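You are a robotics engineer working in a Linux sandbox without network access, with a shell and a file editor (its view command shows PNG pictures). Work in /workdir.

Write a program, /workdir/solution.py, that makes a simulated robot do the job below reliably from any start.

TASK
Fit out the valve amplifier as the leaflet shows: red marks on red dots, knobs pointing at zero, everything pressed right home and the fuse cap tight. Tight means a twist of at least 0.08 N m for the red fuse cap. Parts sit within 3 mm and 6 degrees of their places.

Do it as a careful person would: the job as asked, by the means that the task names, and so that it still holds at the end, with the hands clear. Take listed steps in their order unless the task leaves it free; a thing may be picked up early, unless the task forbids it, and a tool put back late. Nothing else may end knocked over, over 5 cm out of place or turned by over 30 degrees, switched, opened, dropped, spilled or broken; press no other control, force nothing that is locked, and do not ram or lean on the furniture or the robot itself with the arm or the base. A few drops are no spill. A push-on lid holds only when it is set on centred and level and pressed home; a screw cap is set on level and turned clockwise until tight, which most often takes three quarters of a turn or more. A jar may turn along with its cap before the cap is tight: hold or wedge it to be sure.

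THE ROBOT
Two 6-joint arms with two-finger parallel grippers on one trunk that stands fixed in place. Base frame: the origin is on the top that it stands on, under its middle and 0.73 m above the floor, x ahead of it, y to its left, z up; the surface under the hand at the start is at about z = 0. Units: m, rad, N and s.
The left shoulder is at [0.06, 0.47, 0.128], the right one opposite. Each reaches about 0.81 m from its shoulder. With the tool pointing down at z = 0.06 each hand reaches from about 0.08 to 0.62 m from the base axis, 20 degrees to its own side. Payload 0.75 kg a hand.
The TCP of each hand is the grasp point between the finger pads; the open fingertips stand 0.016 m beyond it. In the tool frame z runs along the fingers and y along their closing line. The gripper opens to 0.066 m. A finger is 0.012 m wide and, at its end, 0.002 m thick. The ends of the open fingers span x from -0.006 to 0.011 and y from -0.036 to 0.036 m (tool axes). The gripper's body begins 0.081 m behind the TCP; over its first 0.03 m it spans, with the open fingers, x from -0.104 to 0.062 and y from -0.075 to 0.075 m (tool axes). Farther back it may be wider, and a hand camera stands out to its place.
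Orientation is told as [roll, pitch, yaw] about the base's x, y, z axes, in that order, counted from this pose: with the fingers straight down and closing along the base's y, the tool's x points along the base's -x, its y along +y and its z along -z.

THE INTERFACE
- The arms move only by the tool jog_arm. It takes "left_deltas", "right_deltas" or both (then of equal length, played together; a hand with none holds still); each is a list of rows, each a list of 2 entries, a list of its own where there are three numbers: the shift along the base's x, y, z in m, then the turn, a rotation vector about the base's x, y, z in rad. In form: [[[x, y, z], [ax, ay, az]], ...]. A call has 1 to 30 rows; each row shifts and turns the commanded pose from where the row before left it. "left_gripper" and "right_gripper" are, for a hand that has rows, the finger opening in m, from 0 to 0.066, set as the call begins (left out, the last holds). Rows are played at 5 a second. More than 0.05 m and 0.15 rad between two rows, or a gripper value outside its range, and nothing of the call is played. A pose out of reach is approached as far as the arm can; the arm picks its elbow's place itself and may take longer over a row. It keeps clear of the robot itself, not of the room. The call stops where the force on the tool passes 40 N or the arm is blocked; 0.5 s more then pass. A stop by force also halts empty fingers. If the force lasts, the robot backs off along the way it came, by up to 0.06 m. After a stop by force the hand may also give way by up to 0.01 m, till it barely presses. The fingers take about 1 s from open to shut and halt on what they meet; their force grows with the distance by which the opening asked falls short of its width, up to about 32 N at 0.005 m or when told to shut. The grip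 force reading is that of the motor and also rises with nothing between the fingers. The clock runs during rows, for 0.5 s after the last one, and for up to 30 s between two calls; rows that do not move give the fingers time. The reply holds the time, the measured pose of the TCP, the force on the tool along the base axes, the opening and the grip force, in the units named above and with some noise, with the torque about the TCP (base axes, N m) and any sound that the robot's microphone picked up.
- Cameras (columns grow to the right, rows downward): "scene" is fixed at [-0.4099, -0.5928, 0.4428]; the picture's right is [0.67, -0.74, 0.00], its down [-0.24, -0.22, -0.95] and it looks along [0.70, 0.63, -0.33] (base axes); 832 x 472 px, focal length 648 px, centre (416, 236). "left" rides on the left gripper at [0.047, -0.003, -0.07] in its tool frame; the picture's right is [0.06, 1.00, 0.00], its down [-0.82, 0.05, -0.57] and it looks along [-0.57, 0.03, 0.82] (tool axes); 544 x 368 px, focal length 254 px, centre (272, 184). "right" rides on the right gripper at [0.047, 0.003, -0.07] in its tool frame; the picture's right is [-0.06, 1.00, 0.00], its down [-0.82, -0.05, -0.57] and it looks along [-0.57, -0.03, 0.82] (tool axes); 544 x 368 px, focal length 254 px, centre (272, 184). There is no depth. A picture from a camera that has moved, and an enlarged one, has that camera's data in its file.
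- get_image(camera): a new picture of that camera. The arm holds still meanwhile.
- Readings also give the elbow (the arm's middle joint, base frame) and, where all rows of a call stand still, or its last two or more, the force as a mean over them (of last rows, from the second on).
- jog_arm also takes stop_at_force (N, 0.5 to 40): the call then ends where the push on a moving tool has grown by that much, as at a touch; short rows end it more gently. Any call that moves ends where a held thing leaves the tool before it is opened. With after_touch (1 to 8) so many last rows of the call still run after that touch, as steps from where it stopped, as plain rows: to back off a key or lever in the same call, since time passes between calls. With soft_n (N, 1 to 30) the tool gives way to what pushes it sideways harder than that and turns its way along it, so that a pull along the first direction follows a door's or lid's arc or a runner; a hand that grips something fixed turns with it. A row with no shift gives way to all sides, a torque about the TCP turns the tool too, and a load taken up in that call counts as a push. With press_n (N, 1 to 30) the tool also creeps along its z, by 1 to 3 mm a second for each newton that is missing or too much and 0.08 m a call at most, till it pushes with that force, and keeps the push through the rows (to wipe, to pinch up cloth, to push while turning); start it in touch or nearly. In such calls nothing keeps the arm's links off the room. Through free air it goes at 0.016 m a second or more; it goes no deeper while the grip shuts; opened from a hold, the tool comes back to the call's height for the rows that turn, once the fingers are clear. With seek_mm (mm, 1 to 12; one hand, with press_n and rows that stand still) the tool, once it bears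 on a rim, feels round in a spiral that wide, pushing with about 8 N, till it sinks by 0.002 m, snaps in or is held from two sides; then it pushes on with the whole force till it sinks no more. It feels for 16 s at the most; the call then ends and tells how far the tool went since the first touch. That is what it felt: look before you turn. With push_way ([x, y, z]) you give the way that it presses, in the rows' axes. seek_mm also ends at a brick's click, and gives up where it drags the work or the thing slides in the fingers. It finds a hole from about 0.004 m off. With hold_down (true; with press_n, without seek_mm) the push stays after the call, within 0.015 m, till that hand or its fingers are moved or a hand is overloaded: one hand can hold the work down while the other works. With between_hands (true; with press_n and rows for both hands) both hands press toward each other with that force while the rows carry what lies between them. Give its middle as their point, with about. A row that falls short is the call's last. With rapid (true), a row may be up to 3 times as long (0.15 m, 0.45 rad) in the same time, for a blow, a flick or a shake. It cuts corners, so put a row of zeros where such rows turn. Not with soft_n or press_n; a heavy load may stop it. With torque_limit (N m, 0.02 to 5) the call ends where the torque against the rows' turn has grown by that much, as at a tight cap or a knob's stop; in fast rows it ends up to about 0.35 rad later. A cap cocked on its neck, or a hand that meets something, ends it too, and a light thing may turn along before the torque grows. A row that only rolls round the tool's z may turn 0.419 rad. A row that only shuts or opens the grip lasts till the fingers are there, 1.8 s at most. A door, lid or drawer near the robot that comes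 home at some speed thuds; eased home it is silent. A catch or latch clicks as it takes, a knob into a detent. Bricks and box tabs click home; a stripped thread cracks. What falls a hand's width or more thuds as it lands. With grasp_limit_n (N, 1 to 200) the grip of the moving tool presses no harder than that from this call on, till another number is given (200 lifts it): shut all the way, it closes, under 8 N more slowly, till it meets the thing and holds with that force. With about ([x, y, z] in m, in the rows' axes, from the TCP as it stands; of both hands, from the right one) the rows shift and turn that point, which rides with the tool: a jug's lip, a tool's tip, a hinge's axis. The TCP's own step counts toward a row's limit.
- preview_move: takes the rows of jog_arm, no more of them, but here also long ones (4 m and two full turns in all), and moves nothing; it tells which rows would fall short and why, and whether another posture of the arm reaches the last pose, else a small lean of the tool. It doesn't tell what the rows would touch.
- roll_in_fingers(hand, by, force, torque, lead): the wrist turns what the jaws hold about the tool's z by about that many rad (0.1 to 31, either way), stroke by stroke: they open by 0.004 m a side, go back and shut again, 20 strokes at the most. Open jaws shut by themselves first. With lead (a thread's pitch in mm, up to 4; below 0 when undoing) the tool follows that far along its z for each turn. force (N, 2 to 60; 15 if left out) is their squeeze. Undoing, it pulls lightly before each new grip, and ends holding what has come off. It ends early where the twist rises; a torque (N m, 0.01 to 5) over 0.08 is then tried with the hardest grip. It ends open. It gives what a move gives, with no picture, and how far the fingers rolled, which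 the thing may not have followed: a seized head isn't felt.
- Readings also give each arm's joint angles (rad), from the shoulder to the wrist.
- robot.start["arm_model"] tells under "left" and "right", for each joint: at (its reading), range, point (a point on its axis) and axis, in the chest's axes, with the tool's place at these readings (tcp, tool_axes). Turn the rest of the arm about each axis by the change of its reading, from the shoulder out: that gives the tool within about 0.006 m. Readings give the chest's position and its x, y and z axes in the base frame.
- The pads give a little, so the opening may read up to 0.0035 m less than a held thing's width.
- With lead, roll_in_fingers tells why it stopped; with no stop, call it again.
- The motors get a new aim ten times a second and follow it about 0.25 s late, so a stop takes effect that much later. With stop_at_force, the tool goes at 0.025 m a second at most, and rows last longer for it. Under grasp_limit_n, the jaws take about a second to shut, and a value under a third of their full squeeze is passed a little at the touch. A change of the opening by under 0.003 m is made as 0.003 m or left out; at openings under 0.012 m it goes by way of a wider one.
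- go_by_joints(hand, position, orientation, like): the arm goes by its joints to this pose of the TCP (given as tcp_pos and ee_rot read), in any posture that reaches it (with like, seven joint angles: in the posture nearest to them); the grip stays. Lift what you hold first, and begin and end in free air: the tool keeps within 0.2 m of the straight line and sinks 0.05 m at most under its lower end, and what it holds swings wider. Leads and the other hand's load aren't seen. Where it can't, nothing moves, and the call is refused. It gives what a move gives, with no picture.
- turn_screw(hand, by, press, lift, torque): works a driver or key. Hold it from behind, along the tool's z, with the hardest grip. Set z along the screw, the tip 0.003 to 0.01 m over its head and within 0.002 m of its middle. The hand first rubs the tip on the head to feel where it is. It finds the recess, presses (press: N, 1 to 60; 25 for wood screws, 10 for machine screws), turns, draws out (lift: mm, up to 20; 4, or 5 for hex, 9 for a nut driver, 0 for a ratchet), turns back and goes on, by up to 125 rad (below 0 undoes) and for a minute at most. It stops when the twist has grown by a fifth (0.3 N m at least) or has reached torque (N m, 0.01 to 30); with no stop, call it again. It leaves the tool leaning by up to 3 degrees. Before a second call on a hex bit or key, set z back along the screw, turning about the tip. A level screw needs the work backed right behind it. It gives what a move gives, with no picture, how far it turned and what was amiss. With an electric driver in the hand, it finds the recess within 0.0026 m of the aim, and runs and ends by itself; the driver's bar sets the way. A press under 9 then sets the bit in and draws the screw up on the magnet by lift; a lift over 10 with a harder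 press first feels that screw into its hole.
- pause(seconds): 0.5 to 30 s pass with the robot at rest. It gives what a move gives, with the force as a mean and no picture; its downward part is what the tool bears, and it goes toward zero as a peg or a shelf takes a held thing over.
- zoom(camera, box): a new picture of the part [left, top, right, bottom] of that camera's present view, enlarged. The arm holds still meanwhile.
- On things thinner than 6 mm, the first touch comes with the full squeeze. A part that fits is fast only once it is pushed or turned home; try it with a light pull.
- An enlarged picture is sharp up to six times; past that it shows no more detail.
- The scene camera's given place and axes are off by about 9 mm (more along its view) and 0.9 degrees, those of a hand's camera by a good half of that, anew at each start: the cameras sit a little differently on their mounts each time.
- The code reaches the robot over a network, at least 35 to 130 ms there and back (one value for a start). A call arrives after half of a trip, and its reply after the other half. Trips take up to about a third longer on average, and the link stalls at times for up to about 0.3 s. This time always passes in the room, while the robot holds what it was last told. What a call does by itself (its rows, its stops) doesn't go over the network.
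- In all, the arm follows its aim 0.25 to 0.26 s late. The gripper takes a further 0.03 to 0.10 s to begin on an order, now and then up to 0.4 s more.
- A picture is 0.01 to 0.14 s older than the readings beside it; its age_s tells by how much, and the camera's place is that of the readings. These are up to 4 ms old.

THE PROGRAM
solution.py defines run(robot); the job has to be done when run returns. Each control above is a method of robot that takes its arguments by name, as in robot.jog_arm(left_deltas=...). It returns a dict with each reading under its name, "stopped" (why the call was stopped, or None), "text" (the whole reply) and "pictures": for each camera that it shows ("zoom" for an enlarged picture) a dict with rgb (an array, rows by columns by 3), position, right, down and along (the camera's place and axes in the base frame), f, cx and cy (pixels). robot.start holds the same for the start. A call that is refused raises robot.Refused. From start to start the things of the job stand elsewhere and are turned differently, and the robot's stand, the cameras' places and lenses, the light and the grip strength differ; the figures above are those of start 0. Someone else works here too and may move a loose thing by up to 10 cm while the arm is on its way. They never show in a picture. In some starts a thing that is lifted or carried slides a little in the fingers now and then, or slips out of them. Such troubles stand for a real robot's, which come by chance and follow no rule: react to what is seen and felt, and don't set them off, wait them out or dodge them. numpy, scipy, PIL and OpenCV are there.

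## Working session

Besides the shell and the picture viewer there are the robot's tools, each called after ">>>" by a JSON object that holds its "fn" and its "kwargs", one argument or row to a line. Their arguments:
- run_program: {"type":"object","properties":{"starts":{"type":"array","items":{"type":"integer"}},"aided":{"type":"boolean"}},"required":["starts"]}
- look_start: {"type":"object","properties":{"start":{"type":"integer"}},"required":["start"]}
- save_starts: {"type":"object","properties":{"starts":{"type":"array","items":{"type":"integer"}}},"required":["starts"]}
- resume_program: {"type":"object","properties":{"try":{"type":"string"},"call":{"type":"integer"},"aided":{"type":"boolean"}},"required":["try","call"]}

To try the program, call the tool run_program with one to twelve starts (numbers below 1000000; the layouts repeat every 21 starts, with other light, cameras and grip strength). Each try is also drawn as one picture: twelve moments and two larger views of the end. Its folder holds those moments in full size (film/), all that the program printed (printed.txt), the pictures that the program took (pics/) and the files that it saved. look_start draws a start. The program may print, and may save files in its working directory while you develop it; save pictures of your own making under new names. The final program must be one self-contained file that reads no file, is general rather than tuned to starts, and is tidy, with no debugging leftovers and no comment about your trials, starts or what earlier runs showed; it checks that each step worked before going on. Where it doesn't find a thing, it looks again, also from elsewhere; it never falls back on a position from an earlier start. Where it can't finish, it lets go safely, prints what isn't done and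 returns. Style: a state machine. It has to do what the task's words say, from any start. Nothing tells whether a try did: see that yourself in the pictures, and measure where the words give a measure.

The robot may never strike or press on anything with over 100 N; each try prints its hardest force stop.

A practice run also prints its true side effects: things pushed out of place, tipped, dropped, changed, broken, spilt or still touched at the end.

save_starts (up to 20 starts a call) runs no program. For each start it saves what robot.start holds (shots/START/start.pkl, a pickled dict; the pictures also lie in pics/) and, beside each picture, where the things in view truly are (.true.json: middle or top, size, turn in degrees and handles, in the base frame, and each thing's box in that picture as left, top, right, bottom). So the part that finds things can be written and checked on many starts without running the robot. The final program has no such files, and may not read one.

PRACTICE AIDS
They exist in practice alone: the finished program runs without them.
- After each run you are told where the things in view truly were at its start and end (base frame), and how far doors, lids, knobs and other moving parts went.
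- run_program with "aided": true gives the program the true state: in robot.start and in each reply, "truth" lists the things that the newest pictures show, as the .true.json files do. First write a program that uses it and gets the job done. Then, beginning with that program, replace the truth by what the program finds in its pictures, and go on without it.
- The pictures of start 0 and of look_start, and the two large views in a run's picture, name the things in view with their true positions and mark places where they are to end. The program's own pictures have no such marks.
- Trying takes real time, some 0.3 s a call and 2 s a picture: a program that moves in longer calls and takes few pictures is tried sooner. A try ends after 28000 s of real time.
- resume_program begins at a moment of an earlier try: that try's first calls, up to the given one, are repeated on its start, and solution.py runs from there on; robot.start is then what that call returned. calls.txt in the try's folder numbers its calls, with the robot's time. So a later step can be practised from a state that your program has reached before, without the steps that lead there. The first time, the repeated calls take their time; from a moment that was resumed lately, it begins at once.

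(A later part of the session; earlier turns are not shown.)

```bash
cd /workdir && cat src/58_things.py src/70_cell.py
```

```text
# ------------------------------------------------------------------------------------------------
# The kinds of things, how they rest and how they are held
# ------------------------------------------------------------------------------------------------

@dataclass
class Stance:
    """A way to rest: the pose over the point of the table under the middle, and the turns that look unlike.

    Below the floor the thing is hidden in a block. The odds are less than one for a rare stance.
    """
    pose: np.ndarray
    turns: np.ndarray
    floor: float
    odds: float


def stance(shape, leaning=0.0, turns=(0.0,), lowest=0.0, floor=-1.0, odds=1.0, axis="x"):
    pose = turn(axis, leaning * DEG) @ shift(-shape.middle * UP)
    return Stance(shift(UP * (lowest - moved(pose, shape.corners)[:, 2].min())) @ pose, np.array(turns), floor, odds)


@dataclass
class Hold:
    """A grip across the z axis, in mm: its height, how far the TCP stands back, the thing's width.

    The fingertips stay above the lowest height.
    """
    height: float
    back: float
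    width: float
    azimuth: float = 0.0
    cost: float = 0.0
    lowest: float = -99.0


@dataclass(eq=False)
class Kind:
    """A kind of thing.

    perches: further stances, on or against the block or the chassis, in which it may end when it falls
    spot: the look and the radius of the patch by which it is noticed from afar
    depth: the way from its first touch at its place till it is home
    stop: the height over home at which the hand's push ends; below zero for a part that snaps in
    push: the most force that it gets on that way
    headroom: how far over its place it is brought first
    side_view: how far from its axis the holding hand's camera has to be to see it well
    swing: how far it may swing between the pads from one look to the next
    sides: from how many sides round its z axis it can be gripped in the same way
    """
    name: str
    shape: Shape
    solids: list
    stances: list
    spot: tuple
    holds: list = field(default_factory=list)
    perches: list = field(default_factory=list)
    depth: float = 0.0
    stop: float = -3 * MM
    push: float = 0.0
    headroom: float = 0.03
    side_view: float = 1e-6
    swing: float = 0.1
    sides: int = 24

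    @cached_property
    def balls(self):
        return np.vstack([solid.balls() for solid in self.solids])

    @cached_property
    def tips(self):
        """The lowest points of a part, which meet its place first."""
        corners = self.shape.corners
        return corners[corners[:, 2] < corners[:, 2].min() + 0.1 * MM]

    @cached_property
    def size(self):
        return length(np.ptp(self.shape.corners, axis=0))


def plug_in(name, shape, radius, top, leaning, look, holds):
    stances = [stance(shape, lowest=BLOCK_TOP - 16 * MM, floor=BLOCK_TOP - 0.5 * MM), stance(shape, leaning, circle(36))]
    holds = [Hold(height, back, width, cost=cost + (back / 13) ** 2 / 2, lowest=lowest)
             for height, width, cost, lowest in holds for back in (0, 6, 10)]
    perches = [stance(shape, angle, circle(24), lowest, odds=0.85) for lowest, angles in
               ((0.0, (25, 45, 70, 110, 135)), (BLOCK_TOP, (70, 90, 110)), (PLATE, (75, 90, 105))) for angle in angles]
    return Kind(name, shape, [cylinder(radius, 0, top), cylinder(0.011, -0.016, 0)], stances, (look, 0.02), holds, perches,
                depth=16 * MM, push=29.0, side_view=0.06)


def knob(name, shape, radius):
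    holds = [Hold(height, back, 2 * radius, cost=cost, lowest=3)
             for height, back, cost in ((12, 8, 0.0), (13, 10, 0.2), (15, 11, 0.5))]
    return Kind(name, shape, [cylinder(radius * MM, 0, 0.019)], [stance(shape)], ("bright", radius * MM), holds,
                depth=10 * MM, push=29.0, swing=0.05)


SMALL_VALVE = plug_in("small valve", SMALL_VALVE_SHAPE, 0.015, 0.073, 91, "dark",
                      [(40, 28, 0, 22), (53, 28, 0.2, 22), (61, 28, 1.5, 22)])
LARGE_VALVE = plug_in("large valve", LARGE_VALVE_SHAPE, 0.0194, 0.091, 86, "dark", [(54, 38.8, 0, 22), (10, 30.6, 2, -99)])
CAPACITOR = plug_in("capacitor", CAPACITOR_SHAPE, 0.0168, 0.062, 90, "blue", [(24, 33.6, 0.4, 12), (33, 33.6, 0, 12), (46, 33.6, 0.2, 12)])
FUSE = Kind("fuse", FUSE_SHAPE, [cylinder(3.2 * MM, 0, 0.032)],
            [stance(FUSE_SHAPE, lowest=5 * MM, floor=FUSE_BLOCK_TOP), stance(FUSE_SHAPE, 90, circle(36)[:18], odds=0.5),
             stance(FUSE_SHAPE, odds=0.4)],
            ("bright", 0.005), [Hold(27, 11, 6.3)], depth=22 * MM, stop=9 * MM, push=5.0, side_view=0.08, swing=0.03)
CAP = Kind("fuse cap", CAP_SHAPE, [cylinder(0.011, 0, 0.022)], [stance(CAP_SHAPE)], ("red", 0.011),
           [Hold(14, 6, 21.6)], depth=6 * MM, stop=MM, push=5.0, swing=0.02)
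LARGE_KNOB, SMALL_KNOB = knob("large knob", LARGE_KNOB_SHAPE, 15.8), knob("small knob", SMALL_KNOB_SHAPE, 10.8)
GUARD = Kind("guard", GUARD_SHAPE, [box([-0.081, -0.032, -0.011], [0.081, 0.032, 0.1065]),
                                    box([-0.024, -0.006, 0.1065], [0.024, 0.006, 0.132])],
             [stance(GUARD_SHAPE, 0, circle(48)[:24]), stance(GUARD_SHAPE, 90, circle(48)),
              stance(GUARD_SHAPE, 90, circle(48), odds=0.8, axis="y")], ("dark", 0.05),
             [Hold(125, 4, 12), Hold(125, 5, 48, 90 * DEG, cost=0.5)], depth=11 * MM, push=31.0, headroom=0.1, sides=2)
VALVE_BLOCK = Kind("valve block", VALVE_BLOCK_SHAPE, [box([-0.062, -0.062, 0], [0.062, 0.062, BLOCK_TOP])],
                   [stance(VALVE_BLOCK_SHAPE, 0, circle(48)[:12])], ("wood", 0.06))
FUSE_BLOCK = Kind("fuse block", FUSE_BLOCK_SHAPE, [box([-0.02, -0.02, 0], [0.02, 0.02, FUSE_BLOCK_TOP])],
                  [stance(FUSE_BLOCK_SHAPE, 0, circle(32)[:8])], ("wood", 0.02))
LEAFLET = Kind("leaflet", LEAFLET_SHAPE,
               [box([-0.215, -0.1, -0.01], [0.215, 0.1, 0.012]),
                box([-0.215, 0, -0.2], [0.215, 0.332, 0.005]).at(shift([0, -0.096, 0]) @ turn("x", 54 * DEG))],
               [stance(LEAFLET_SHAPE, 0, DEG * np.arange(-110, -69, 2.0), 2 * MM)], ("bright", 0.1))
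CAMERA_ON_TOOL = np.array([0.047, 0.0, -0.07])
FINGERTIP = MM * np.array([[-4, 0, 16], [9, 0, 16]])
PLUG_INS = SMALL_VALVE, LARGE_VALVE, CAPACITOR
LOOK_ALIKES = {SMALL_VALVE: LARGE_VALVE, LARGE_VALVE: SMALL_VALVE, SMALL_KNOB: LARGE_KNOB, LARGE_KNOB: SMALL_KNOB}


def holes_for(kind, things):
    """The mouths of the blocks' holes in which a kind of part can stand."""
    block, holes = (FUSE_BLOCK, [UP * FUSE_BLOCK_TOP]) if kind is FUSE else (VALVE_BLOCK, BLOCK_HOLES)
    return [hole for thing in things if thing.kind is block for hole in moved(flattened(thing.pose), holes)]


@dataclass(eq=False)
class Thing:
    """A thing in the room. It has a home, in the chassis frame, once it is fitted; its turn is that about its z."""
    kind: Kind
    pose: np.ndarray
    home: np.ndarray = None
    turn_known: bool = False

    @property
    def middle(self):
        return place(self.pose, self.kind.shape.middle)

    @property
    def perched(self):
        """Whether it leans, or lies higher than it would on the table."""
        return bool(self.kind.perches and not upright(self.pose) and self.middle[2] > 0.023)

    @property
    def solids(self):
        return [solid.at(self.pose) for solid in self.kind.solids]

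    @property
    def bodies(self):
        """The corners of each piece that can hide something."""
        return [moved(self.pose, piece.corners) for piece in self.kind.shape.body]


@dataclass
class Step:
    """A part and its place in the chassis frame; the turns are those that will do there."""
    kind: Kind
    home: np.ndarray
    turns: np.ndarray = field(default_factory=lambda: np.zeros(1))

    @property
    def homes(self):
        return self.home @ turn("z", self.turns)


STEPS = [Step(SMALL_VALVE, shift([*VALVE_SOCKETS[0], SOCKET_TOP])),
         Step(SMALL_VALVE, shift([*VALVE_SOCKETS[1], SOCKET_TOP])),
         Step(LARGE_VALVE, shift([*VALVE_SOCKETS[2], SOCKET_TOP])),
         Step(CAPACITOR, shift([*CAPACITOR_SOCKET, SOCKET_TOP])),
         Step(FUSE, shift([*FUSE_HOLDER, PLATE - 11 * MM]), circle(24)),
         Step(CAP, shift([*FUSE_HOLDER, PLATE + 5 * MM]), circle(24)),
         Step(LARGE_KNOB, shift([*SHAFTS[0], PLATE + 2 * MM])),
         Step(SMALL_KNOB, shift([*SHAFTS[1], PLATE + 2 * MM])),
         Step(GUARD, shift([*JACKS.mean(0), PLATE + MM]), circle(2))]


@dataclass
class Grip:
    """The tool's pose in a thing's frame, the open fingers' least gap, the thing's width, and its place along the pads."""
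    pose: np.ndarray
    gap: float
    cost: float
    width: float = 0.0
    back: float = 0.0
    lost: bool = False


def grips_at(kind, hold):
    """The grips of a hold that keep the hand clear of the part.

    A grip costs more if it leans, or if the hand's camera would see the part only from its end.
    """
    tilt, gap = DEG * np.arange(-135, 136, 7.5), hold.width * MM + 0.009
    poses = shift(UP * hold.height * MM) @ pointing(hold.azimuth, tilt, 0) @ shift(-UP * hold.back * MM)
    costs = hold.cost + 0.6 * (tilt / (45 * DEG)) ** 2
    costs += 4 * np.maximum(1 - length(place(poses, CAMERA_ON_TOOL)[:, :2]) / kind.side_view, 0).clip(max=0.5)
    room = clearance(*placed_balls(poses, gripper_balls(gap + 0.008)), kind.solids)
    good = (room > 2 * MM) & (moved(poses, FINGERTIP)[..., 2].min(1) > hold.lowest * MM)
    return [Grip(pose, gap, cost, hold.width * MM, hold.back * MM) for pose, cost in zip(poses[good], costs[good])]


def rim_grips():
    """Grips on the edge of the guard's roof, by which it can be turned round while it lies on its side."""
    along, tilt, roll = grid([-0.03, 0, 0.03], DEG * np.arange(-45, 46, 15), circle(2))
    edges = shift(np.outer(along, [1, 0, 0]) + MM * np.array([0, 28, 105.5])) @ turn("x", -90 * DEG)
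    costs = 2 + 30 * np.abs(along) + 0.6 * (tilt / (45 * DEG)) ** 2
    return [Grip(pose, 0.013, cost, 2 * MM, 8 * MM)
            for pose, cost in zip(edges @ pointing(0, tilt, roll) @ shift(-UP * 8 * MM), costs)]


@cache
def grips_for(kind):
    """All grips on a kind of part: those from one side, then the same from each other side."""
    grips = [grip for hold in kind.holds for grip in grips_at(kind, hold)] + (rim_grips() if kind is GUARD else [])
    return [replace(grip, pose=side @ grip.pose) for side in turn("z", circle(kind.sides)) for grip in grips]


def presses_for(kind):
    """The poses in which the fingertips, nearly shut, bear on the top of a part."""
    azimuth, tilt, roll = grid(circle(8), DEG * np.array([0, 10, 20, 30]), circle(12))
    poses = shift(UP * kind.shape.corners[:, 2].max()) @ pointing(azimuth, tilt, roll) @ shift(-FINGERTIP.mean(0))
    return [Grip(pose, 4 * MM, (angle / (15 * DEG)) ** 2) for pose, angle in zip(poses, tilt)]
# ------------------------------------------------------------------------------------------------
# The work cell: both arms and what is known about the things round them
# ------------------------------------------------------------------------------------------------

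UNSURVEYED = [box([-0.1, -0.7, 0], [0.8, 0.7, 0.15]), box([0.52, -0.25, 0], [0.8, 0.36, 0.27])]


class Cell:
    """With unrest above zero, choices stray from the cheapest, so that a new try differs from the last."""

    def __init__(self, robot):
        self.link = Link(robot)
        self.arms = [Arm(self.link, name) for name in SIDES]
        self.chassis = None
        self.things, self.refuted = [], []
        self.clutter = UNSURVEYED
        self.random = np.random.default_rng(0)
        self.unrest = 0.0

    def varied(self, costs):
        return costs + self.unrest * self.random.random(np.shape(costs))

    def other(self, arm):
        return self.arms[1 - self.arms.index(arm)]

    def nearest(self, point):
        return min(self.arms, key=lambda arm: length(point - shoulder_of(arm.side)))

    @property
    def holder(self):
        return next((arm for arm in self.arms if arm.held), None)

    @property
    def fitted(self):
        return [thing for thing in self.things if thing.home is not None]

    @property
    def in_hand(self):
        return [arm.carried() for arm in self.arms if arm.held]

    def loose(self, kind):
        return [thing for thing in self.things if thing.kind is kind and thing.home is None]

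    def refute(self, thing):
        """Forgets a thing that is not where it was; returns the setback that this is."""
        self.things.remove(thing)
        self.refuted.append(thing)
        return Missing(thing.kind)

    def set_chassis(self, pose):
        self.chassis = flattened(pose)
        for thing in self.fitted:
            thing.pose = self.chassis @ thing.home

    # Free space

    def furniture(self, but=None):
        """The solids that stand on the table."""
        held = [arm.held for arm in self.arms]
        solids = [solid for thing in self.things if thing is not but and thing not in held for solid in thing.solids]
        if self.chassis is not None:
            solids += [solid.at(self.chassis) for solid in CHASSIS_SOLIDS]
        return [*solids, *ROBOT_BODY, *WORK_LIMITS, *self.clutter]

    def solids(self, arm):
        other = self.other(arm)
        carried = other.carried().solids if other.held else []
        return [TABLE, *self.furniture(), *arm_solids(other, other.joints), *carried]

    def room(self, arm):
        """How far the arm and its load are from everything else."""
        return arm_clearance(arm, arm.joints[None], self.solids(arm), arm.gap, arm.load)[0]

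    def free_gap(self, arm, thing, tools, least, most):
        """The widest gap of the fingers that keeps them clear of all but the thing at the tool poses."""
        def room(gap):
            return np.array([arm_clearance(arm, arm.reach(tools), solids, gap) for solids in (self.furniture(thing), [TABLE])])

        needed = np.minimum(room(least) - 0.5 * MM, 4 * MM)
        return next((gap for gap in np.arange(min(most, WIDE_OPEN), least, -3.5 * MM) if np.all(room(gap) > needed)), least)

    def go(self, arm, goal, gap=None, more=()):
        """Takes the arm through free space to the goal joints."""
        width = arm.gap if gap is None else max(gap, arm.gap)
        for path, pace in routes(arm, goal, [*self.solids(arm), *more], width, arm.load, self.random):
            if arm.can_follow(path):
                return arm.follow(path, min(pace, 0.7 if arm.held else 1.0), gap)
        arm.refused.append(goal)
        raise NoWay(f"no free way for the {arm.name} arm")

    def go_to_best(self, arm, postures, costs, more=(), margin=0.025):
        """Goes to the cheapest free posture that there is a way to; returns its index."""
        order = np.argsort(self.varied(costs))
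        gap = None if arm.held else WIDE_OPEN
        solids = [*self.solids(arm), *more]
        free = (index for batch in np.array_split(order, len(order) // 60 + 1)
                for index in batch[arm_clearance(arm, postures[batch], solids, gap or arm.gap, arm.load) > margin])
        for index in itertools.islice((index for index in free if arm.leeway(postures[index]) > 0), 5):
            try:
                self.go(arm, postures[index], gap)
                return index
            except NoWay:
                continue
        raise NoWay(f"no free posture for the {arm.name} arm")

    def park(self, arm):
        rest = np.array([0.15 * -arm.side, -0.6, 1.85, 0, 1.7, 0]) + arm.offsets
        if np.abs(arm.joints - rest)[:3].max() > 0.1:
            self.go(arm, rest)

    # Looking round

    def sees(self, arm, joints, points, but=None, more=()):
        """For each posture, which of the points show in the picture with nothing in front of them."""
        eyes, which = np.unique(place(tool_pose(arm.side, joints) @ arm.mount).round(3), axis=0, return_inverse=True)
        steps = np.geomspace(0.008, 0.2, 18)[:, None]
        rays = points[:, None] + unit(eyes[:, None] - points)[:, :, None] * steps
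        clear = clearance(rays, np.zeros(len(steps)), [*self.furniture(but), *more]) > 0
        return clear[which.ravel()] & in_sight(arm, joints, points)

    def find_chassis(self, arm, doubt):
        """Looks where the chassis was, then over the middle of the table, till it shows."""
        places = [(0.34, 0.0), (0.42, 0.05), (0.25, 0.0), (0.34, 0.15), (0.34, -0.15)]
        for x, y in places if self.chassis is None else [self.chassis[:2, 3], *places]:
            joints, _, tilt, _ = vantages(arm, [x, y, PLATE], [0.36], DEG * np.array([10, 20, 30]))
            area = plane(x + np.linspace(-0.15, 0.15, 5), y + np.linspace(-0.2, 0.2, 5), PLATE).reshape(-1, 3)
            costs = 0.1 * travel(arm.joints, joints) + tilt - 3 * in_sight(arm, joints, area).mean(1)
            self.go_to_best(arm, joints, costs, UNSURVEYED)
            chassis, seen = search_chassis(arm.look(), doubt, self.chassis)
            if len(seen) >= 6:
                chassis, seen = search_chassis(arm.look(moved(chassis, SPOT_PLACES), 0.02), doubt, chassis)
            trace("chassis", count=len(seen), chassis=chassis, arm=arm)
            if len(seen) >= 14:
                return self.set_chassis(chassis)
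        raise Setback("the chassis is nowhere to be seen")

    def sight_chassis(self, arm, wanted=9):
        """Sightings of the chassis from postures as unlike each other as can be."""
        joints, *_ = vantages(arm, place(self.chassis, [-0.035, 0, PLATE]), [0.25, 0.31, 0.38],
                              DEG * np.array([8, 20, 32, 42]), circle(16), circle(16))
        shown = in_sight(arm, joints, moved(self.chassis, SPOT_PLACES)).mean(1)
        sightings, visited = [], [arm.joints]
        for _ in range(2 * wanted):
            novelty = np.min([length((joints - other) * [3, 2, 2, 2, 2, 0.5]) for other in visited], 0)
            costs = 0.15 * travel(arm.joints, joints) - novelty + 6 * np.maximum(0.85 - shown, 0)
            visited.append(joints[self.go_to_best(arm, joints, costs)])
            view = arm.look(moved(self.chassis, SPOT_PLACES), 0.045)
            found, seen = search_chassis(view, UNCALIBRATED)
            if len(seen) >= 20:
                sightings.append((view, inverse(found) @ view.pose))
                self.set_chassis(found)
            if len(sightings) == wanted:
                return sightings
        raise Setback(f"the {arm.name} camera saw the chassis too seldom")

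    def calibrate(self):
        sightings = []
        for arm in self.arms:
            self.park(self.other(arm))
            self.find_chassis(arm, UNCALIBRATED)
            sightings += self.sight_chassis(arm)
        errors = calibrate(self.arms, sightings, self.chassis)
        trace("calibrated", errors=errors.round(1))
        if np.percentile(errors, 75) > 2.0:
            raise Setback("the sightings of the chassis disagree")
        view, camera = sightings[-1]
        arm = view.arm
        self.set_chassis(tool_pose(arm.side, view.motors + arm.offsets) @ arm.mount @ inverse(camera))

    def overviews(self, arm):
        """Views that together cover the arm's half of the table, with all that is known left out."""
        cells = plane(np.arange(0.0, 0.58, 0.03), arm.side * np.arange(-0.06, 0.5, 0.03), 0.02).reshape(-1, 3)
        cells = cells[np.min([solid.distance(cells) for solid in ROBOT_BODY], 0) > 0]
        targets = plane([0.08, 0.2, 0.32, 0.44, 0.52], arm.side * np.array([0.05, 0.2, 0.35]), 0.0).reshape(-1, 3)
        targets[:, :2] += min(self.unrest, 0.04) * self.random.normal(size=(len(targets), 2))
        joints = np.vstack([vantages(arm, target, [0.36], DEG * np.array([5, 18, 30]), circle(6))[0] for target in targets])
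        sight = place(tool_pose(arm.side, joints) @ arm.mount)[:, None] - cells
        covers = in_sight(arm, joints, cells) & (unit(sight)[..., 2] > np.cos(42 * DEG))
        other = self.other(arm)
        known = [*ROBOT_BODY, *(solid.at(self.chassis) for solid in CHASSIS_SOLIDS), *arm_solids(other, other.joints),
                 *(solid for thing in self.fitted for solid in thing.solids)]
        need, views = np.ones(len(cells)), []
        while (need == 1).mean() > 0.02 and len(views) < 8:
            index = self.go_to_best(arm, joints, 3 * travel(arm.joints, joints) - covers @ need)
            loads = [solid for thing in self.in_hand for solid in thing.solids]
            views.append(arm.look().without([solid.corners for solid in known + loads]))
            need[covers[index]] *= 0.15
        return views

    def survey(self):
        """Finds anew all that is loose on the table."""
        self.clutter, views = UNSURVEYED, []
        for arm in self.arms:
            self.park(self.other(arm))
            views += self.overviews(arm)
        known = self.fitted + self.in_hand
        earlier = [thing for thing in self.things if thing not in known]
        self.things, self.clutter = take_stock(views, known, earlier, self.refuted)
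        trace("survey", views=views, cell=self)
```

```bash
cd /workdir && cat src/56_fitting.py | sed -n 1,150p; cat src/62_examining.py
```

```text
# ------------------------------------------------------------------------------------------------
# Fitting a shape's outlines to the edges in pictures
# ------------------------------------------------------------------------------------------------

CLEAR_EDGE = 0.12


@dataclass
class Outline:
    """Points on the outlines of pieces: in the room, in the picture, and their outward normals."""
    points: np.ndarray
    pixels: np.ndarray
    normals: np.ndarray
    owners: np.ndarray


def outline(view, pieces, pose, spacing, hiders=None, floor=-1.0):
    """The outlines that the view can show of the pieces, but for what lies below the floor."""
    camera = inverse(pose) @ view.pose
    points, normals, owners = [], [], []
    for index, piece in enumerate(pieces):
        ring = cv2.convexHull(view.project(piece.corners, camera).astype(np.float32), returnPoints=False).ravel()
        ring = np.append(ring, ring[0])
        rays = (piece.corners[ring] - place(camera)) @ camera[:3, :3]
        sides = np.cross(rays[1:], rays[:-1])
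        run = np.concatenate([[0], np.cumsum(2 * length(sides) / length(rays[1:] + rays[:-1]) + 1e-9)])
        count = max(4, int(run[-1] / spacing))
        marks = (np.arange(count) + 0.5) * run[-1] / count
        side = np.searchsorted(run, marks) - 1
        share = ((marks - run[side]) / (run[side + 1] - run[side]))[:, None]
        points.append(piece.corners[ring[side]] * (1 - share) + piece.corners[ring[side + 1]] * share)
        normals.append(unit(sides[side, :2]))
        owners.append(np.full(count, index))
    points, normals, owners = np.vstack(points), np.vstack(normals), np.concatenate(owners)
    placed = moved(pose, points)
    pixels = view.project(placed)
    seen = view.shows(pixels) & (placed[:, 2] > floor)
    solid = np.array([piece.make == "solid" for piece in pieces])[owners]
    for piece in pieces if hiders is None else hiders:
        exposed = seen & solid if piece.make == "glass" else seen
        if piece.make != "flat" and exposed.any():
            seen[exposed] = ~piece.hides(place(camera), points[exposed])
    return Outline(placed[seen], pixels[seen], normals[seen], owners[seen])


def contrast(pieces, owners, drops):
    """How well the changes of log colour from inside to outside (n x ... x 3) suit each piece's look."""
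    weights = np.float32([LOOKS[piece.look] or (0, 0, 0) for piece in pieces])[owners]
    weights = weights.reshape(len(owners), *[1] * (drops.ndim - 2), 3)
    return np.where(weights.any(-1), (drops * weights).sum(-1), length(drops) * 0.7)


def edge_candidates(view, pieces, line, reach):
    """For each outline point the strongest few edges across it: their distances (m) and strengths."""
    scale = view.focal / np.maximum((line.points - place(view.pose)) @ view.pose[:3, 2], 0.02)
    step = max(0.7, np.median(scale) * reach / 14)
    count = max(int(np.median(scale) * reach / step), 1) + 4
    steps = np.arange(-count, count + 1) * step
    across = line.pixels[:, None] + steps[:, None] * line.normals[:, None]
    along = line.normals[:, None, ::-1] * [-1, 1] * np.maximum(1, 0.4 * MM * scale)[:, None, None]
    profile = sum(sample(view.logs(step * 0.7), across + k * along) for k in (-1, 0, 1)) / 3
    drops = (profile[:, :-4] + 2 * profile[:, 1:-3] - 2 * profile[:, 3:-1] - profile[:, 4:]) / 3
    response = contrast(pieces, line.owners, drops) * view.shows_well(across[:, 2:-2])
    before, at, after = response[:, :-2], response[:, 1:-1], response[:, 2:]
    strength = np.where((at > before) & (at >= after) & (at > 0), at ** 2 / (at ** 2 + CLEAR_EDGE ** 2), 0)
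    offsets = (steps[3:-3] + peak_offset(before, at, after) * step) / scale[:, None]
    best = np.argsort(-strength, 1)[:, :5]
    return np.take_along_axis(offsets, best, 1), np.take_along_axis(strength, best, 1), scale


@dataclass
class Fit:
    """A fitted pose; support tells for each piece what share of its outline lay on edges."""
    pose: np.ndarray
    score: float = 0.0
    support: np.ndarray = None
    amount: np.ndarray = None
    drift: np.ndarray = None


def fit_outlines(views, pieces, pose, frame, doubt, reaches, floor=-1.0, start=None, play=np.zeros((3, 3))):
    """Fits the pieces to the views' edges.

    The pose is what is expected, within doubt (six numbers, in the frame); the search begins at
    start, or there, and reaches less far in each round. All views but the first may have drifted
    together, by about the play's columns.
    """
    x, doubt = np.zeros(9), np.array([*doubt, 1, 1, 1])
    if start is not None:
        x[:6] = numbers(inverse(frame) @ start @ inverse(pose) @ frame)
    weights = np.array([piece.weight for piece in pieces])
    spacing = max(1.2 * MM, length(np.ptp(np.vstack([piece.corners for piece in pieces]), axis=0)) / 60)
    for reach in reaches:
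        current = frame @ motion(x)
        rows = []
        for index, view in enumerate(views):
            view = view.taken_from(shift(play @ x[6:]) @ view.pose) if index else view
            line = outline(view, pieces, current @ inverse(frame) @ pose, spacing, floor=floor)
            if len(line.owners) >= 4:
                offsets, strengths, scale = edge_candidates(view, pieces, line, reach)
                local = moved(inverse(current), line.points)
                nudged = [view.project(moved(frame @ motion(x[:6] + 1e-5 * nudge), local)) for nudge in np.eye(6)]
                slopes = np.einsum("knd,nd->nk", nudged - line.pixels, line.normals) / 1e-5 / scale[:, None]
                slopes = np.hstack([slopes, -slopes[:, :3] @ frame[:3, :3].T @ play * (index > 0)])
                rows.append((offsets, strengths, slopes, line.owners, np.maximum(0.2 * MM, 0.6 / scale)))
        if not rows:
            return Fit(pose, 0.0, np.zeros(len(pieces)), np.zeros(len(pieces)), np.zeros(3))
        offsets, strengths, slopes, owners, noise = map(np.concatenate, zip(*rows))
        change = np.zeros(9)
        for share in np.geomspace(1 / 2, 1 / 6, 8):
            blur = np.maximum(noise, reach * share)
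            belief = strengths * np.exp(-0.5 * ((offsets - (slopes @ change)[:, None]) / blur[:, None]) ** 2)
            total = belief.sum(1) + 1e-9
            trust = 0.3 * weights[owners] * total / (total + 0.15) / blur ** 2
            normal = slopes.T @ (slopes * trust[:, None]) + np.diag(1 / doubt ** 2)
            change = np.linalg.solve(normal, slopes.T @ (trust * (belief * offsets).sum(1) / total) - x / doubt ** 2)
        x = x + change
    misses = (offsets - (slopes @ change)[:, None]) / (1.6 * noise[:, None])
    hits = (strengths * np.exp(-0.5 * misses ** 2)).max(1)
    amount = np.bincount(owners, minlength=len(pieces)) * spacing
    support = np.bincount(owners, hits, len(pieces)) * spacing / (amount + 1e-9)
    score = (support * amount) @ weights / (amount @ weights)
    return Fit(frame @ motion(x) @ inverse(frame) @ pose, score, support, amount, play @ x[6:])


def scan_outline(view, pieces, poses, shifts, cell, hiders=None, floor=-1.0, spacing=None):
    """How strongly edges support each pose moved by each shift: poses by shifts, in metres of outline."""
    weights = np.array([piece.weight for piece in pieces])
    spacing = spacing or 1.5 * cell
    scale = view.focal / length(place(poses[0]) - place(view.pose))
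    step = max(1.0, 0.7 * cell * scale)
    logs = view.logs(0.6 * step)
    scores = np.zeros((len(poses), len(shifts)))
    for index, pose in enumerate(poses):
        line = outline(view, pieces, pose, spacing, hiders, floor)
        if len(line.owners):
            pixels = view.project(line.points[:, None] + shifts)
            normals = step * line.normals[:, None]
            drop = contrast(pieces, line.owners, sample(logs, pixels - normals) - sample(logs, pixels + normals))
            gain = drop * np.abs(drop) / (drop ** 2 + CLEAR_EDGE ** 2) * view.shows_well(pixels)
            scores[index] = spacing * weights[line.owners] @ (np.maximum(gain, -0.3) - 0.15)
    return scores


def best_turn(views, shape, pose, floor=-1.0, turns=circle(72)):
    """The pose turned about its own z so that the marks fit best."""
    poses = pose @ turn("z", turns)
    scores = sum(scan_outline(view, shape.marks, poses, np.zeros((1, 3)), 0.8 * MM, shape.pieces, floor)[:, 0]
                 for view in views)
    return poses[scores.argmax()]
# ------------------------------------------------------------------------------------------------
# Fitting things at rest and things in a hand
# ------------------------------------------------------------------------------------------------

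FAINT_FIT, GOOD_FIT, FAIR_FIT, PLAIN_FIT = 0.18, 0.3, 0.35, 0.5
WIDE_REACHES = 5 * MM, 3 * MM, 1.5 * MM, MM


def floor_under(thing):
    """The height below which a thing that stands in a block is hidden."""
    return thing.kind.stances[0].floor if upright(thing.pose) and thing.pose[2, 3] > 2.5 * MM else -1.0


def fit_resting(views, thing, reaches, slack=0.01, marks=False):
    """Fits a thing that rests as before, up to about the slack from where it was."""
    shape = thing.kind.shape
    if upright(thing.pose):
        frame, tumble = on_table(*thing.middle[:2], heading(thing.pose), thing.middle[2]), (0.01, 0.01)
    else:
        frame = on_table(*thing.middle[:2], np.arctan2(thing.pose[1, 2], thing.pose[0, 2]), thing.middle[2])
        tumble = (0.15 if marks else 0.005, 8 * slack if thing.perched else 0.015)
    spin = 0.2 if marks or not upright(thing.pose) or len(thing.kind.stances[0].turns) > 1 else 1e-4
    return fit_outlines(views, shape.pieces if marks else shape.body, thing.pose, frame,
                        [slack, slack, slack if thing.perched else 1.2 * MM, *tumble, spin], reaches, floor_under(thing))


def find_near(views, kind, point, radius, stances=None, cell=2 * MM):
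    """The best fit of a thing of that kind, resting in any way, within the radius of the point."""
    steps = np.arange(-round(radius / cell), round(radius / cell) + 1) * cell
    shifts = plane(steps, steps, 0.0).reshape(-1, 3)
    fits = []
    for rest in stances or kind.stances:
        poses = on_table(point[0], point[1], rest.turns) @ rest.pose
        scores = sum(scan_outline(view, kind.shape.body, poses, shifts, cell, floor=rest.floor,
                                  spacing=max(1.5 * cell, kind.size / 30)) for view in views)
        best_pose, best_shift = np.unravel_index(scores.argmax(), scores.shape)
        guess = Thing(kind, shift(shifts[best_shift]) @ poses[best_pose])
        fits.append((fit_resting(views, guess, (2.5 * cell, 3 * MM, 1.5 * MM)), rest.odds))
    return max(fits, key=lambda entry: entry[0].score * entry[1])[0]


def fit_in_block(view, fuse):
    """Fits the fuse where its block holds it; by itself it shows too little, since it mirrors the wood."""
    block = find_near([view], FUSE_BLOCK, fuse.middle, 0.02)
    pose = shift(place(block.pose @ FUSE.stances[0].pose) - place(fuse.pose)) @ fuse.pose
    fit = fit_resting([view], Thing(FUSE, pose), (1.2 * MM, MM), 0.4 * MM)
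    return fit if block.score > GOOD_FIT else block


def find_holder(view, expected, radius):
    """The fit of the fuse holder on the plate, within the radius of the expected pose."""
    steps = np.arange(-radius, radius + MM / 2, MM)
    shifts = plane(steps, steps, 0.0).reshape(-1, 3) @ expected[:3, :3].T
    start = shift(shifts[scan_outline(view, HOLDER_SHAPE.body, expected[None], shifts, MM).argmax()]) @ expected
    return fit_outlines([view], HOLDER_SHAPE.body, expected, expected, [radius, radius, 0.7 * MM, 1e-4, 1e-4, 1e-4],
                        (2 * MM, 1.2 * MM), start=start)


def mark_shown(view, fit, shape):
    """Whether the fit found the mark that tells a part's turn: by its edges, or as redder than beside it."""
    index = len(shape.body)
    line = shape.marks[0].corners.mean(0) + np.outer(np.linspace(-4, 4, 9), UP * MM)
    colours = sample(view.logs(0.7), view.project(moved(fit.pose @ turn("z", np.array([0, -0.35, 0.35])), line)))
    on, *beside = np.median(colours[..., 0] - colours[..., 1], 1)
    return fit.amount[index] > 0.012 and (fit.support[index] > 0.5 or on - min(beside) > 0.3)


def pivot(thing, grip):
    """The frame between the pads that hold a part: y across them and z along the part."""
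    frame = thing.pose @ grip.pose @ shift(UP * grip.back)
    frame[:3, 0] = unit(np.cross(frame[:3, 1], thing.pose[:3, 2] - 1e-3 * frame[:3, 2]))
    frame[:3, 2] = np.cross(frame[:3, 0], frame[:3, 1])
    return frame


def likely_errors(kind):
    """Poses in a part's frame to begin fits from, where its edges could be taken for each other."""
    if kind is FUSE:
        return shift(np.outer([0, -5, 5], UP * MM))
    return turn("z", DEG * np.array([0, -7, 7] if kind.shape.marks else [0]))


def best_fit(fits):
    return max(fits, key=lambda fit: fit.score)


def fit_held(views, thing, grip, reaches, slack=1.0, starts=(np.eye(4),), **options):
    """Fits a part that the fingers hold; it can slide and swing between the pads, and roll a little."""
    roll = 0.15 if thing.kind.shape.marks else 0.015
    doubt = [4 * MM * slack, 1.5 * MM, 5 * MM * slack, 0.015, thing.kind.swing * slack, roll]
    return best_fit(fit_outlines(views, thing.kind.shape.pieces, thing.pose, pivot(thing, grip), doubt, reaches,
                                 start=thing.pose @ start, **options) for start in starts)


def search_held(view, thing, grip):
    """Fits a part that may have slid or swung far between the pads."""
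    frame, cell = pivot(thing, grip), 2 * MM
    poses = frame @ turn("y", DEG * np.arange(-120, 121, 6)) @ inverse(frame) @ thing.pose
    along, aside = grid(np.arange(-9, 10) * cell, np.arange(-9, 10) * cell)
    shifts = np.outer(along, frame[:3, 2]) + np.outer(aside, frame[:3, 0])
    scores = scan_outline(view, thing.kind.shape.body, poses, shifts, cell, spacing=thing.kind.size / 30)
    best_pose, best_shift = np.unravel_index(scores.argmax(), scores.shape)
    guess = Thing(thing.kind, shift(shifts[best_shift]) @ poses[best_pose])
    return fit_held([view], guess, replace(grip, pose=inverse(guess.pose) @ view.tool), WIDE_REACHES)
```

```bash
cd /workdir && cat exp/sw2.py; cat exp/h2.py; cat exp/ps.py | head -80
```

```text
from off import *
import core,os; core.trace=lambda *a,**k:None
recs=pickle.load(open('sw.pkl','rb'))
def search2(view,thing,grip,K=5,norm=0):
    frame, cell = pivot(thing, grip), 2 * MM
    poses = frame @ turn("y", DEG * np.arange(-120, 121, 5)) @ inverse(frame) @ thing.pose
    along, aside = grid(np.arange(-10, 11) * cell, np.arange(-9, 10) * cell)
    shifts = np.outer(along, frame[:3, 2]) + np.outer(aside, frame[:3, 0])
    scores = scan_outline(view, thing.kind.shape.body, poses, shifts, cell, spacing=thing.kind.size / 30)
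    best=scores.max(1); fits=[]
    for _ in range(K):
        i=best.argmax(); best[max(i-2,0):i+3]=-9
        guess = Thing(thing.kind, shift(shifts[scores[i].argmax()]) @ poses[i])
        fits.append(fit_held([view], guess, replace(grip, pose=inverse(guess.pose) @ view.tool), WIDE_REACHES))
    return fits
rng=np.random.default_rng(0); out=[]
for d in recs:
    k=KIND[d['kind']]; v=unpack(d['views'][0]); g=Grip(**d['grip'])
    hard=d['run']=='037_start99' and d['n'][0] in(80,82,85,88,91,94)
    if hard:
        th=Thing(k,d['prior']); g.pose=inverse(th.pose)@v.tool
        for f in search2(v,th,g): print(d['n'],'%.2f %.0f'%(f.score,f.amount.sum()*1000),n6(inverse(th.pose)@f.pose))
        continue
    if d['fscore']<0.4 or rng.random()<0.3: continue
    true=Thing(k,d['final']); g.pose=inverse(true.pose)@v.tool; fr=pivot(true,g)
    P=fr@shift([rng.uniform(-4,4)*MM,0,rng.uniform(-10,10)*MM])@turn('y',rng.uniform(-60,60)*DEG)@inverse(fr)@true.pose
    th=Thing(k,P); g=replace(g,pose=inverse(P)@v.tool)
    err=lambda f: length(moved(f.pose,[[0,0,0],[0,0,.06]])-moved(true.pose,[[0,0,0],[0,0,.06]])).max()*1000
    t=time.time(); old=search_held(v,th,g); fits=search2(v,th,g)
    out.append((d['kind'],err(old),old.score,[(err(f),f.score,f.amount.sum()) for f in fits]))
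pickle.dump(out,open('sw_out.pkl','wb'))
print(len(out),'old ok',np.mean([o[1]<9 for o in out]),'any',np.mean([min(e for e,_,_ in o[3])<9 for o in out]))
for p in (0,0.25,0.5,1): print(p,np.mean([max(o[3],key=lambda t:t[1]*t[2]**p)[0]<9 for o in out]))
import sys,os; sys.path[:0]=['/workdir','/workdir/exp']
os.environ.setdefault('OMP_NUM_THREADS','1'); os.environ.setdefault('OPENBLAS_NUM_THREADS','1')
import core
from core import *
from dev import *
import copyreg, traceback, resource, builtins
cv2.setNumThreads(1)
NAMES={'small valve':SMALL_VALVE,'large valve':LARGE_VALVE,'blue can capacitor':CAPACITOR,'red fuse cap':CAP,'large cream knob':LARGE_KNOB,'small cream knob':SMALL_KNOB,'valve guard':GUARD,'beech valve block':VALVE_BLOCK,'beech fuse block':FUSE_BLOCK,'ceramic fuse':FUSE,'leaflet':LEAFLET}
TRUE={k.name:n for n,k in NAMES.items()}
COL={'dark':(0,255,0),'bright':(0,200,255),'red':(255,255,0),'blue':(255,255,0),'wood':(0,80,255),'cream':(255,0,255),'any':(255,0,255)}
class T: n=0; robot=None; f=None; base=0; job=None; seen={}; marks=[]; handled=None
KINDS={k.name:k for k in NAMES.values()}
def kind_named(n): return KINDS[n]
copyreg.pickle(Kind,lambda k:(kind_named,(k.name,)))
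def link_from(r,snaps): l=Link.__new__(Link); l.snaps=snaps; l.readings=r; return l
copyreg.pickle(Link,lambda l:(link_from,(slim(l.readings),l.snaps)))
def ncall(): return len(T.robot.calls)+T.base
def now(): return '[%d|%.0f]'%(ncall(),T.robot.t)
def n6(pose): x=numbers(pose); return np.r_[x[:3]*1000,np.degrees(x[3:])].round(1)
def shot(v,tag,things=(),label='',chassis=None,floor=-1):
    im=np.ascontiguousarray((255*(v.rgb/255)**0.75*(0.75+0.25*v.free[...,None])).astype(np.uint8))
    def dot(p,c,r=0.7): cv2.circle(im,(int(p[0]*16),int(p[1]*16)),int(r*16),c,-1,cv2.LINE_AA,4)
    for pieces,pose in things:
        L=outline(v,pieces,pose,2*MM if len(things)==1 else 5*MM,floor=floor)
        for p,o in zip(L.pixels,L.owners): dot(p,COL[pieces[o].look])
    if chassis is not None:
        for p in v.project(moved(chassis,SPOT_PLACES)):
            if abs(p).max()<2000: dot(p,(255,128,0))
    T.n+=1; cv2.putText(im,'%d %s %s'%(T.n,tag,label),(3,14),0,0.5,(255,255,0),1,cv2.LINE_AA)
    os.makedirs('t',exist_ok=True); cv2.imwrite('t/%03d.jpg'%T.n,im[...,::-1],[1,88]); return T.n
def keep(**k):
    if T.f is None: T.f=open('records.pkl','wb')
    pickle.dump(dict(k,call=ncall(),truth=dict(T.robot.truth)),T.f); T.f.flush()
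def true_rel(kind,home):
    """true pose of the part against its home: mm x y z, yaw, tilt"""
    tr=T.robot.truth
    if TRUE[kind.name] not in tr or 'amplifier chassis' not in tr: return ''
    c=tr['amplifier chassis'][0]; C=on_table(*c['centre'][:2],np.radians(c['yaw'])); want=place(home,kind.shape.middle)
    t=min(tr[TRUE[kind.name]],key=lambda t:length(place(inverse(C),t['centre'])-want))
    return 'TRUE %s yaw %.0f tilt %.0f'%(((place(inverse(C),t['centre'])-want)*1000).round(0),np.degrees(wrapped(np.radians(t['yaw']-c['yaw']))),t['tilt'])
def hook(name,k,r):
    if name in('jog_arm',) and (r.get('stopped') or r.get('heard')): P(now(),'!!',r.get('stopped') or '',r.get('heard') or '')
    j=T.job; busy=TRUE[j.thing.kind.name] if j and j.thing else None
    if j and j.cell.holder: T.handled=busy
    if name not in('start','get_image','zoom'): return
    for n,ts in T.robot.fresh.items():
        if 'key' in n: continue
        old=T.seen.setdefault(n,[]); used=set()
        dist=lambda t,o: length(np.subtract(t['centre'],o['centre']))+0.0008*abs(np.degrees(wrapped(np.radians(t['yaw']-o['yaw']))))
        for t in sorted(ts,key=lambda t:min([dist(t,o) for o in old]+[9])):
            d=[dist(t,o)+9*(i in used) for i,o in enumerate(old)]
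            if len(old)<(2 if n=='small valve' else 1) and (not d or min(d)>0.02): used.add(len(old)); old.append(t); continue
            i=int(np.argmin(d)); used.add(i); mine=n==T.handled
            if d[i]>0.0035 and not mine: P(now(),'MOVED',n,old[i]['centre'],old[i]['yaw'],old[i]['tilt'],'->',t['centre'],t['yaw'],t['tilt'])
            if d[i]>0.0035 or mine: old[i]=t
        if n==T.handled and not j.cell.holder and not j.insertion and j.state is State.LOCATE: T.handled=None
def trace(tag,**k):
    if 'fit' in k:
        f,th=k['fit'],k['thing']; views=k.get('views') or [k['view']]
        pieces=th.kind.shape.pieces if len(f.support)==len(th.kind.shape.pieces) else th.kind.shape.body
        ns=[shot(v,tag,[(pieces,f.pose)],'%s %.2f'%(th.kind.name,f.score),chassis=k.get('chassis')) for v in views]
        arm=k.get('arm')
        keep(tag=tag,n=ns,views=[pack(v) for v in views],kind=th.kind.name,prior=th.pose,pose=f.pose,score=f.score,grip=arm and arm.grip and vars(arm.grip).copy(),chassis=k.get('chassis'))
        extra=''
        if 'error' in k:
            extra=' marks %s ERR %s %s'%(T.marks[-2:],n6(k['error']@shift(UP*th.kind.shape.corners[:,2].min()*(tag=='measure'))),true_rel(th.kind,T.job.insertion.home))
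        if tag=='mark': i=len(th.kind.shape.body); extra=' mark %.2f %.0f'%(f.support[i],f.amount[i]*1000)
        if tag=='swung': extra=' (stayed %.2f)'%k['stayed']
        if tag=='held': extra=' (slid %.2f kept %.2f)'%T.slid
        P(now(),tag,ns,th.kind.name,'%.2f'%f.score,'d',n6(inverse(th.pose)@f.pose),extra)
    elif tag=='seek':
        a=k['arm']
        if k['before']: T.tool=a.tool
        else: P(now(),'SEEK moved',((place(a.tool)-place(T.tool))*1000).round(1),np.degrees(rotation_vector(a.tool@inverse(T.tool))).round(1))
    elif tag=='slid': T.slid=(k['score'],k['kept'])
    elif tag=='marks': T.marks=T.marks[-1:]+[k['count']]
    elif tag=='push':
        a=k['arm']; P('   push F%.0f left %.1f'%(k['force'],k['left']*1000),(k['miss']*1000).round(1),a.reading('wrist_force'),k['reply']['stopped'] or '',k['reply'].get('heard') or '')
    elif tag=='grip':
        g=k['grip']; z=g.pose[:3,2]; P(now(),'grip',k['arm'].name,'cost %.2f h%.0f w%.0f tilt %.0f eye'%(k['cost'],place(g.pose,UP*g.back)[2]*1000,g.width*1000,np.degrees(np.arccos(-z[2]))),(place(g.pose@k['arm'].mount)*1000).round())
    elif tag=='closed':
        a=k['arm']; P(now(),'closed %.1f gap %.0f F %.1f miss'%(a.opening*1000,k['gap']*1000,a.reading('finger_force')),n6(inverse(k['target'])@a.tool))
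    elif tag=='above rest':
        a=k['arm']; P(now(),tag,n6(inverse(k['rest'])@a.carried().pose))
    elif tag=='state':
        j=k['job']; os.makedirs('cp',exist_ok=True); pickle.dump(j,open('cp/%d.pkl'%ncall(),'wb')); P(now(),'==',j.state.name,j.steps[0].kind.name if j.steps else '','cpu %.0f'%time.process_time())
    elif tag=='setback':
        e=k['setback']; tb=traceback.extract_tb(e.__traceback__)
        P(now(),'SETBACK',k['job'].state.name,type(e).__name__,e,'|',' '.join('%s:%d'%(f.name,f.lineno) for f in tb[1:]))
    elif tag=='done':
        j=k['job']; P(now(),'DONE',j.thing.kind.name,'legs',j.legs+1,'snapped',j.insertion.snapped,'presses',j.insertion.presses,'tries',j.insertion.tries,true_rel(j.thing.kind,j.thing.home))
    elif tag=='chassis':
        c=T.robot.truth.get('amplifier chassis'); P(now(),tag,k['arm'].name,k['count'],None if k['chassis'] is None else n6(k['chassis']),c and (c[0]['centre'],c[0]['yaw']))
    elif tag=='identify': P('   identify',[q.name for q in k['kinds']],np.sort(k['scores'],1)[:,::-1][:,:4].round(2).tolist())
    elif tag=='survey':
        c=k['cell']; ns=[shot(v,tag,[(t.kind.shape.body,t.pose) for t in c.things]) for v in k['views']]
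        keep(tag=tag,n=ns,views=[pack(v) for v in k['views']],chassis=c.chassis,things=[(t.kind.name,t.pose,t.home) for t in c.things]); o=[]
        for th in c.things:
            tr=[np.array(t['centre']) for t in T.seen.get(TRUE[th.kind.name],[])]
            if th.home is None: o.append('%s %s'%(th.kind.name,'%.0f'%(min(length(th.middle-x) for x in tr)*1000) if tr else (th.middle*1000).round()))
        P(now(),tag,ns[0],ns[-1],'; '.join(o),'clutter',len(c.clutter))
    else: P(now(),tag,' '.join('%s=%s'%(a,round(float(b),3) if isinstance(b,(float,np.floating)) else b) for a,b in k.items()))
core.trace=trace
core.print=lambda *a: P(now(),'PRINT',*a) if a[0].startswith(('Not','All')) else None
def finish(robot):
    robot.get_image(camera='scene')
    a=T.job.cell.arms
    for arm in a: arm.look()
    P(now(),'END cpu %.0f rss %.0f'%(time.process_time(),resource.getrusage(0).ru_maxrss/1024))
    for s in STEPS: P('   FINAL',s.kind.name,true_rel(s.kind,s.home))
@guarded
def full(robot):
    T.robot=robot; robot.hook=hook; hook('start',{},robot.start); T.job=Job(robot); T.job.run(); finish(robot)
def resumed(run,call,prepare=None):
    @guarded
    def go(robot):
        T.robot=robot; T.base=call; robot.hook=hook
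        T.job=j=pickle.load(open('/workdir/runs/%s/cp/%d.pkl'%(run,call),'rb')); j.cell.link.robot=robot
        if prepare: prepare(j)
        j.run(); finish(robot)
    return go
def custom(run,call,f):
    @guarded
    def go(robot):
        T.robot=robot; T.base=call; robot.hook=hook
        T.job=j=pickle.load(open('/workdir/runs/%s/cp/%d.pkl'%(run,call),'rb')); j.cell.link.robot=robot
        f(j)
    return go
def start_number(): return int(os.getcwd().split('start')[-1].split('_')[0])
def part(steps_for):
    @guarded
    def go(robot):
        T.robot=robot; robot.hook=hook; hook('start',{},robot.start); T.job=Job(robot); T.job.steps=steps_for(start_number()); T.job.run(); finish(robot)
    return go
"""planner study: ps.py first last [seed]  - true places, random headings; moved=1 also shifts things by up to 10 cm"""
from lay import *
import core; core.trace=lambda *a,**k:None
from h2 import NAMES
core.trace=lambda *a,**k:None
def make_cell(n,rng,moved_=False):
    cell=Cell(FakeRobot(pickle.load(open('/workdir/shots/%d/start.pkl'%n,'rb')))); cell.clutter=[box([0.05,-0.56,0],[0.6,-0.40,0.03])][:0]
    tr={}
    for m in (n,n+21):
        if m<40:
            for k,L in truth(m).items():
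                for t in L:
                    if not any(length(np.subtract(o['centre'],t['centre']))<0.02 for o in tr.get(k,[])): tr.setdefault(k,[]).append(t)
    c=tr['amplifier chassis'][0]; cell.set_chassis(on_table(*c['centre'][:2],c['yaw']*DEG))
    real=pickle.load(open('/workdir/exp/layouts.pkl','rb')).get(n) if not moved_ else None
    if real:
        cell.set_chassis(real['chassis']); cell.things=[Thing(KIND[k],p) for k,p,h in real['things']]
        have={t.kind for t in cell.things}; tr={k:L for k,L in tr.items() if k in NAMES and NAMES[k] not in have}
    items=[(NAMES[k],t) for k,L in tr.items() if k in NAMES for t in L]
    items.sort(key=lambda e:(bool(e[0].holds),e[1]['tilt']>45,e[0] is not GUARD))
    for kind,t in items:
        lying=t['tilt']>45 and kind is not LEAFLET; st=kind.stances[int(lying)]
        for tries in range(300):
            xy=np.array(t['centre'][:2])
            if moved_ and kind.holds and st.floor<0 and tries<250: a=rng.uniform(0,6.28); xy=xy+rng.uniform(0.02,0.1)*np.array([np.cos(a),np.sin(a)])
            yaw=t['yaw']*DEG
            if lying and kind is not GUARD: yaw=rng.uniform(0,6.28)
            pose=on_table(*xy,yaw)@st.pose
            if lying and kind is not GUARD: pose=pose@turn('z',rng.uniform(0,6.28))
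            th=Thing(kind,pose)
            if not kind.holds or st.floor>0 or (kind is GUARD and not moved_) or clearance(*placed_balls(pose[None],kind.balls),cell.furniture())[0]>0.004: break
        cell.things.append(th)
    return cell
def play(cell,steps=STEPS):
    out=[]
    for step in steps:
        L=cell.loose(step.kind)
        if not L: out.append('?'); continue
        th=min(L,key=lambda t:lean(t.pose)); s=''; th.turn_known=True; done=False
        for leg in range(5):
            plan=Plan(cell,th,step)
            try: arm,grip=plan.choose_grip()
            except Setback as e: s+='NOGRIP(%s %s)'%(th.kind.name,(th.middle*1000).round()); break
            slant=np.degrees(np.arcsin(abs((th.pose@grip.pose)[2,1]))); s+=arm.name[0]+('/' if slant>12 else '')+('R' if grip.width<0.003 else '')
            c=hold_costs(cell,arm,th,th.pose[None],[grip],most_slant=35*DEG)[0,0]; s+='%.0f'%c if c>2.5 else ''
            arm.held,arm.grip=th,grip; way=plan.costs_ahead(arm).argmin()
            if way==2:
                g=plan.choose_taking(arm)
                try: P=meeting_place(cell,arm,g); s+='H%.0f'%np.degrees(np.arccos(g.pose[:3,2]@grip.pose[:3,2]))
                except Setback: s+='NOMEET'
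                arm.held=None; arm=cell.other(arm); grip=g; arm.held,arm.grip=th,g; way=plan.costs_ahead(arm).argmin()
            if way==1:
                arm.held=None; s+='(%.0f|%.0f)'%(np.degrees(np.arccos(-grip.pose[2,2])),fitting_costs(cell,arm,th,step,[grip]).min())
                break
            try: rest=plan.choose_rest(arm,False)
            except Setback as e: rest=None
            arm.held=None
            if rest is None: s+='NOREST'; break
            s+='' if upright(rest) else '_'; th.pose=rest
        else: s+='LOOP'
        out.append(s)
        th.home=step.home; cell.set_chassis(cell.chassis)
    return out
if __name__=='__main__':
    seed=int(sys.argv[3]) if len(sys.argv)>3 else 0
    for n in range(int(sys.argv[1]),int(sys.argv[2])):
        t=time.time(); cell=make_cell(n,np.random.default_rng(n+100*seed),seed>=10); print(n,' '.join(play(cell)),'%.0fs %dMB'%(time.time()-t,__import__('resource').getrusage(0).ru_maxrss/1024),flush=True)
```

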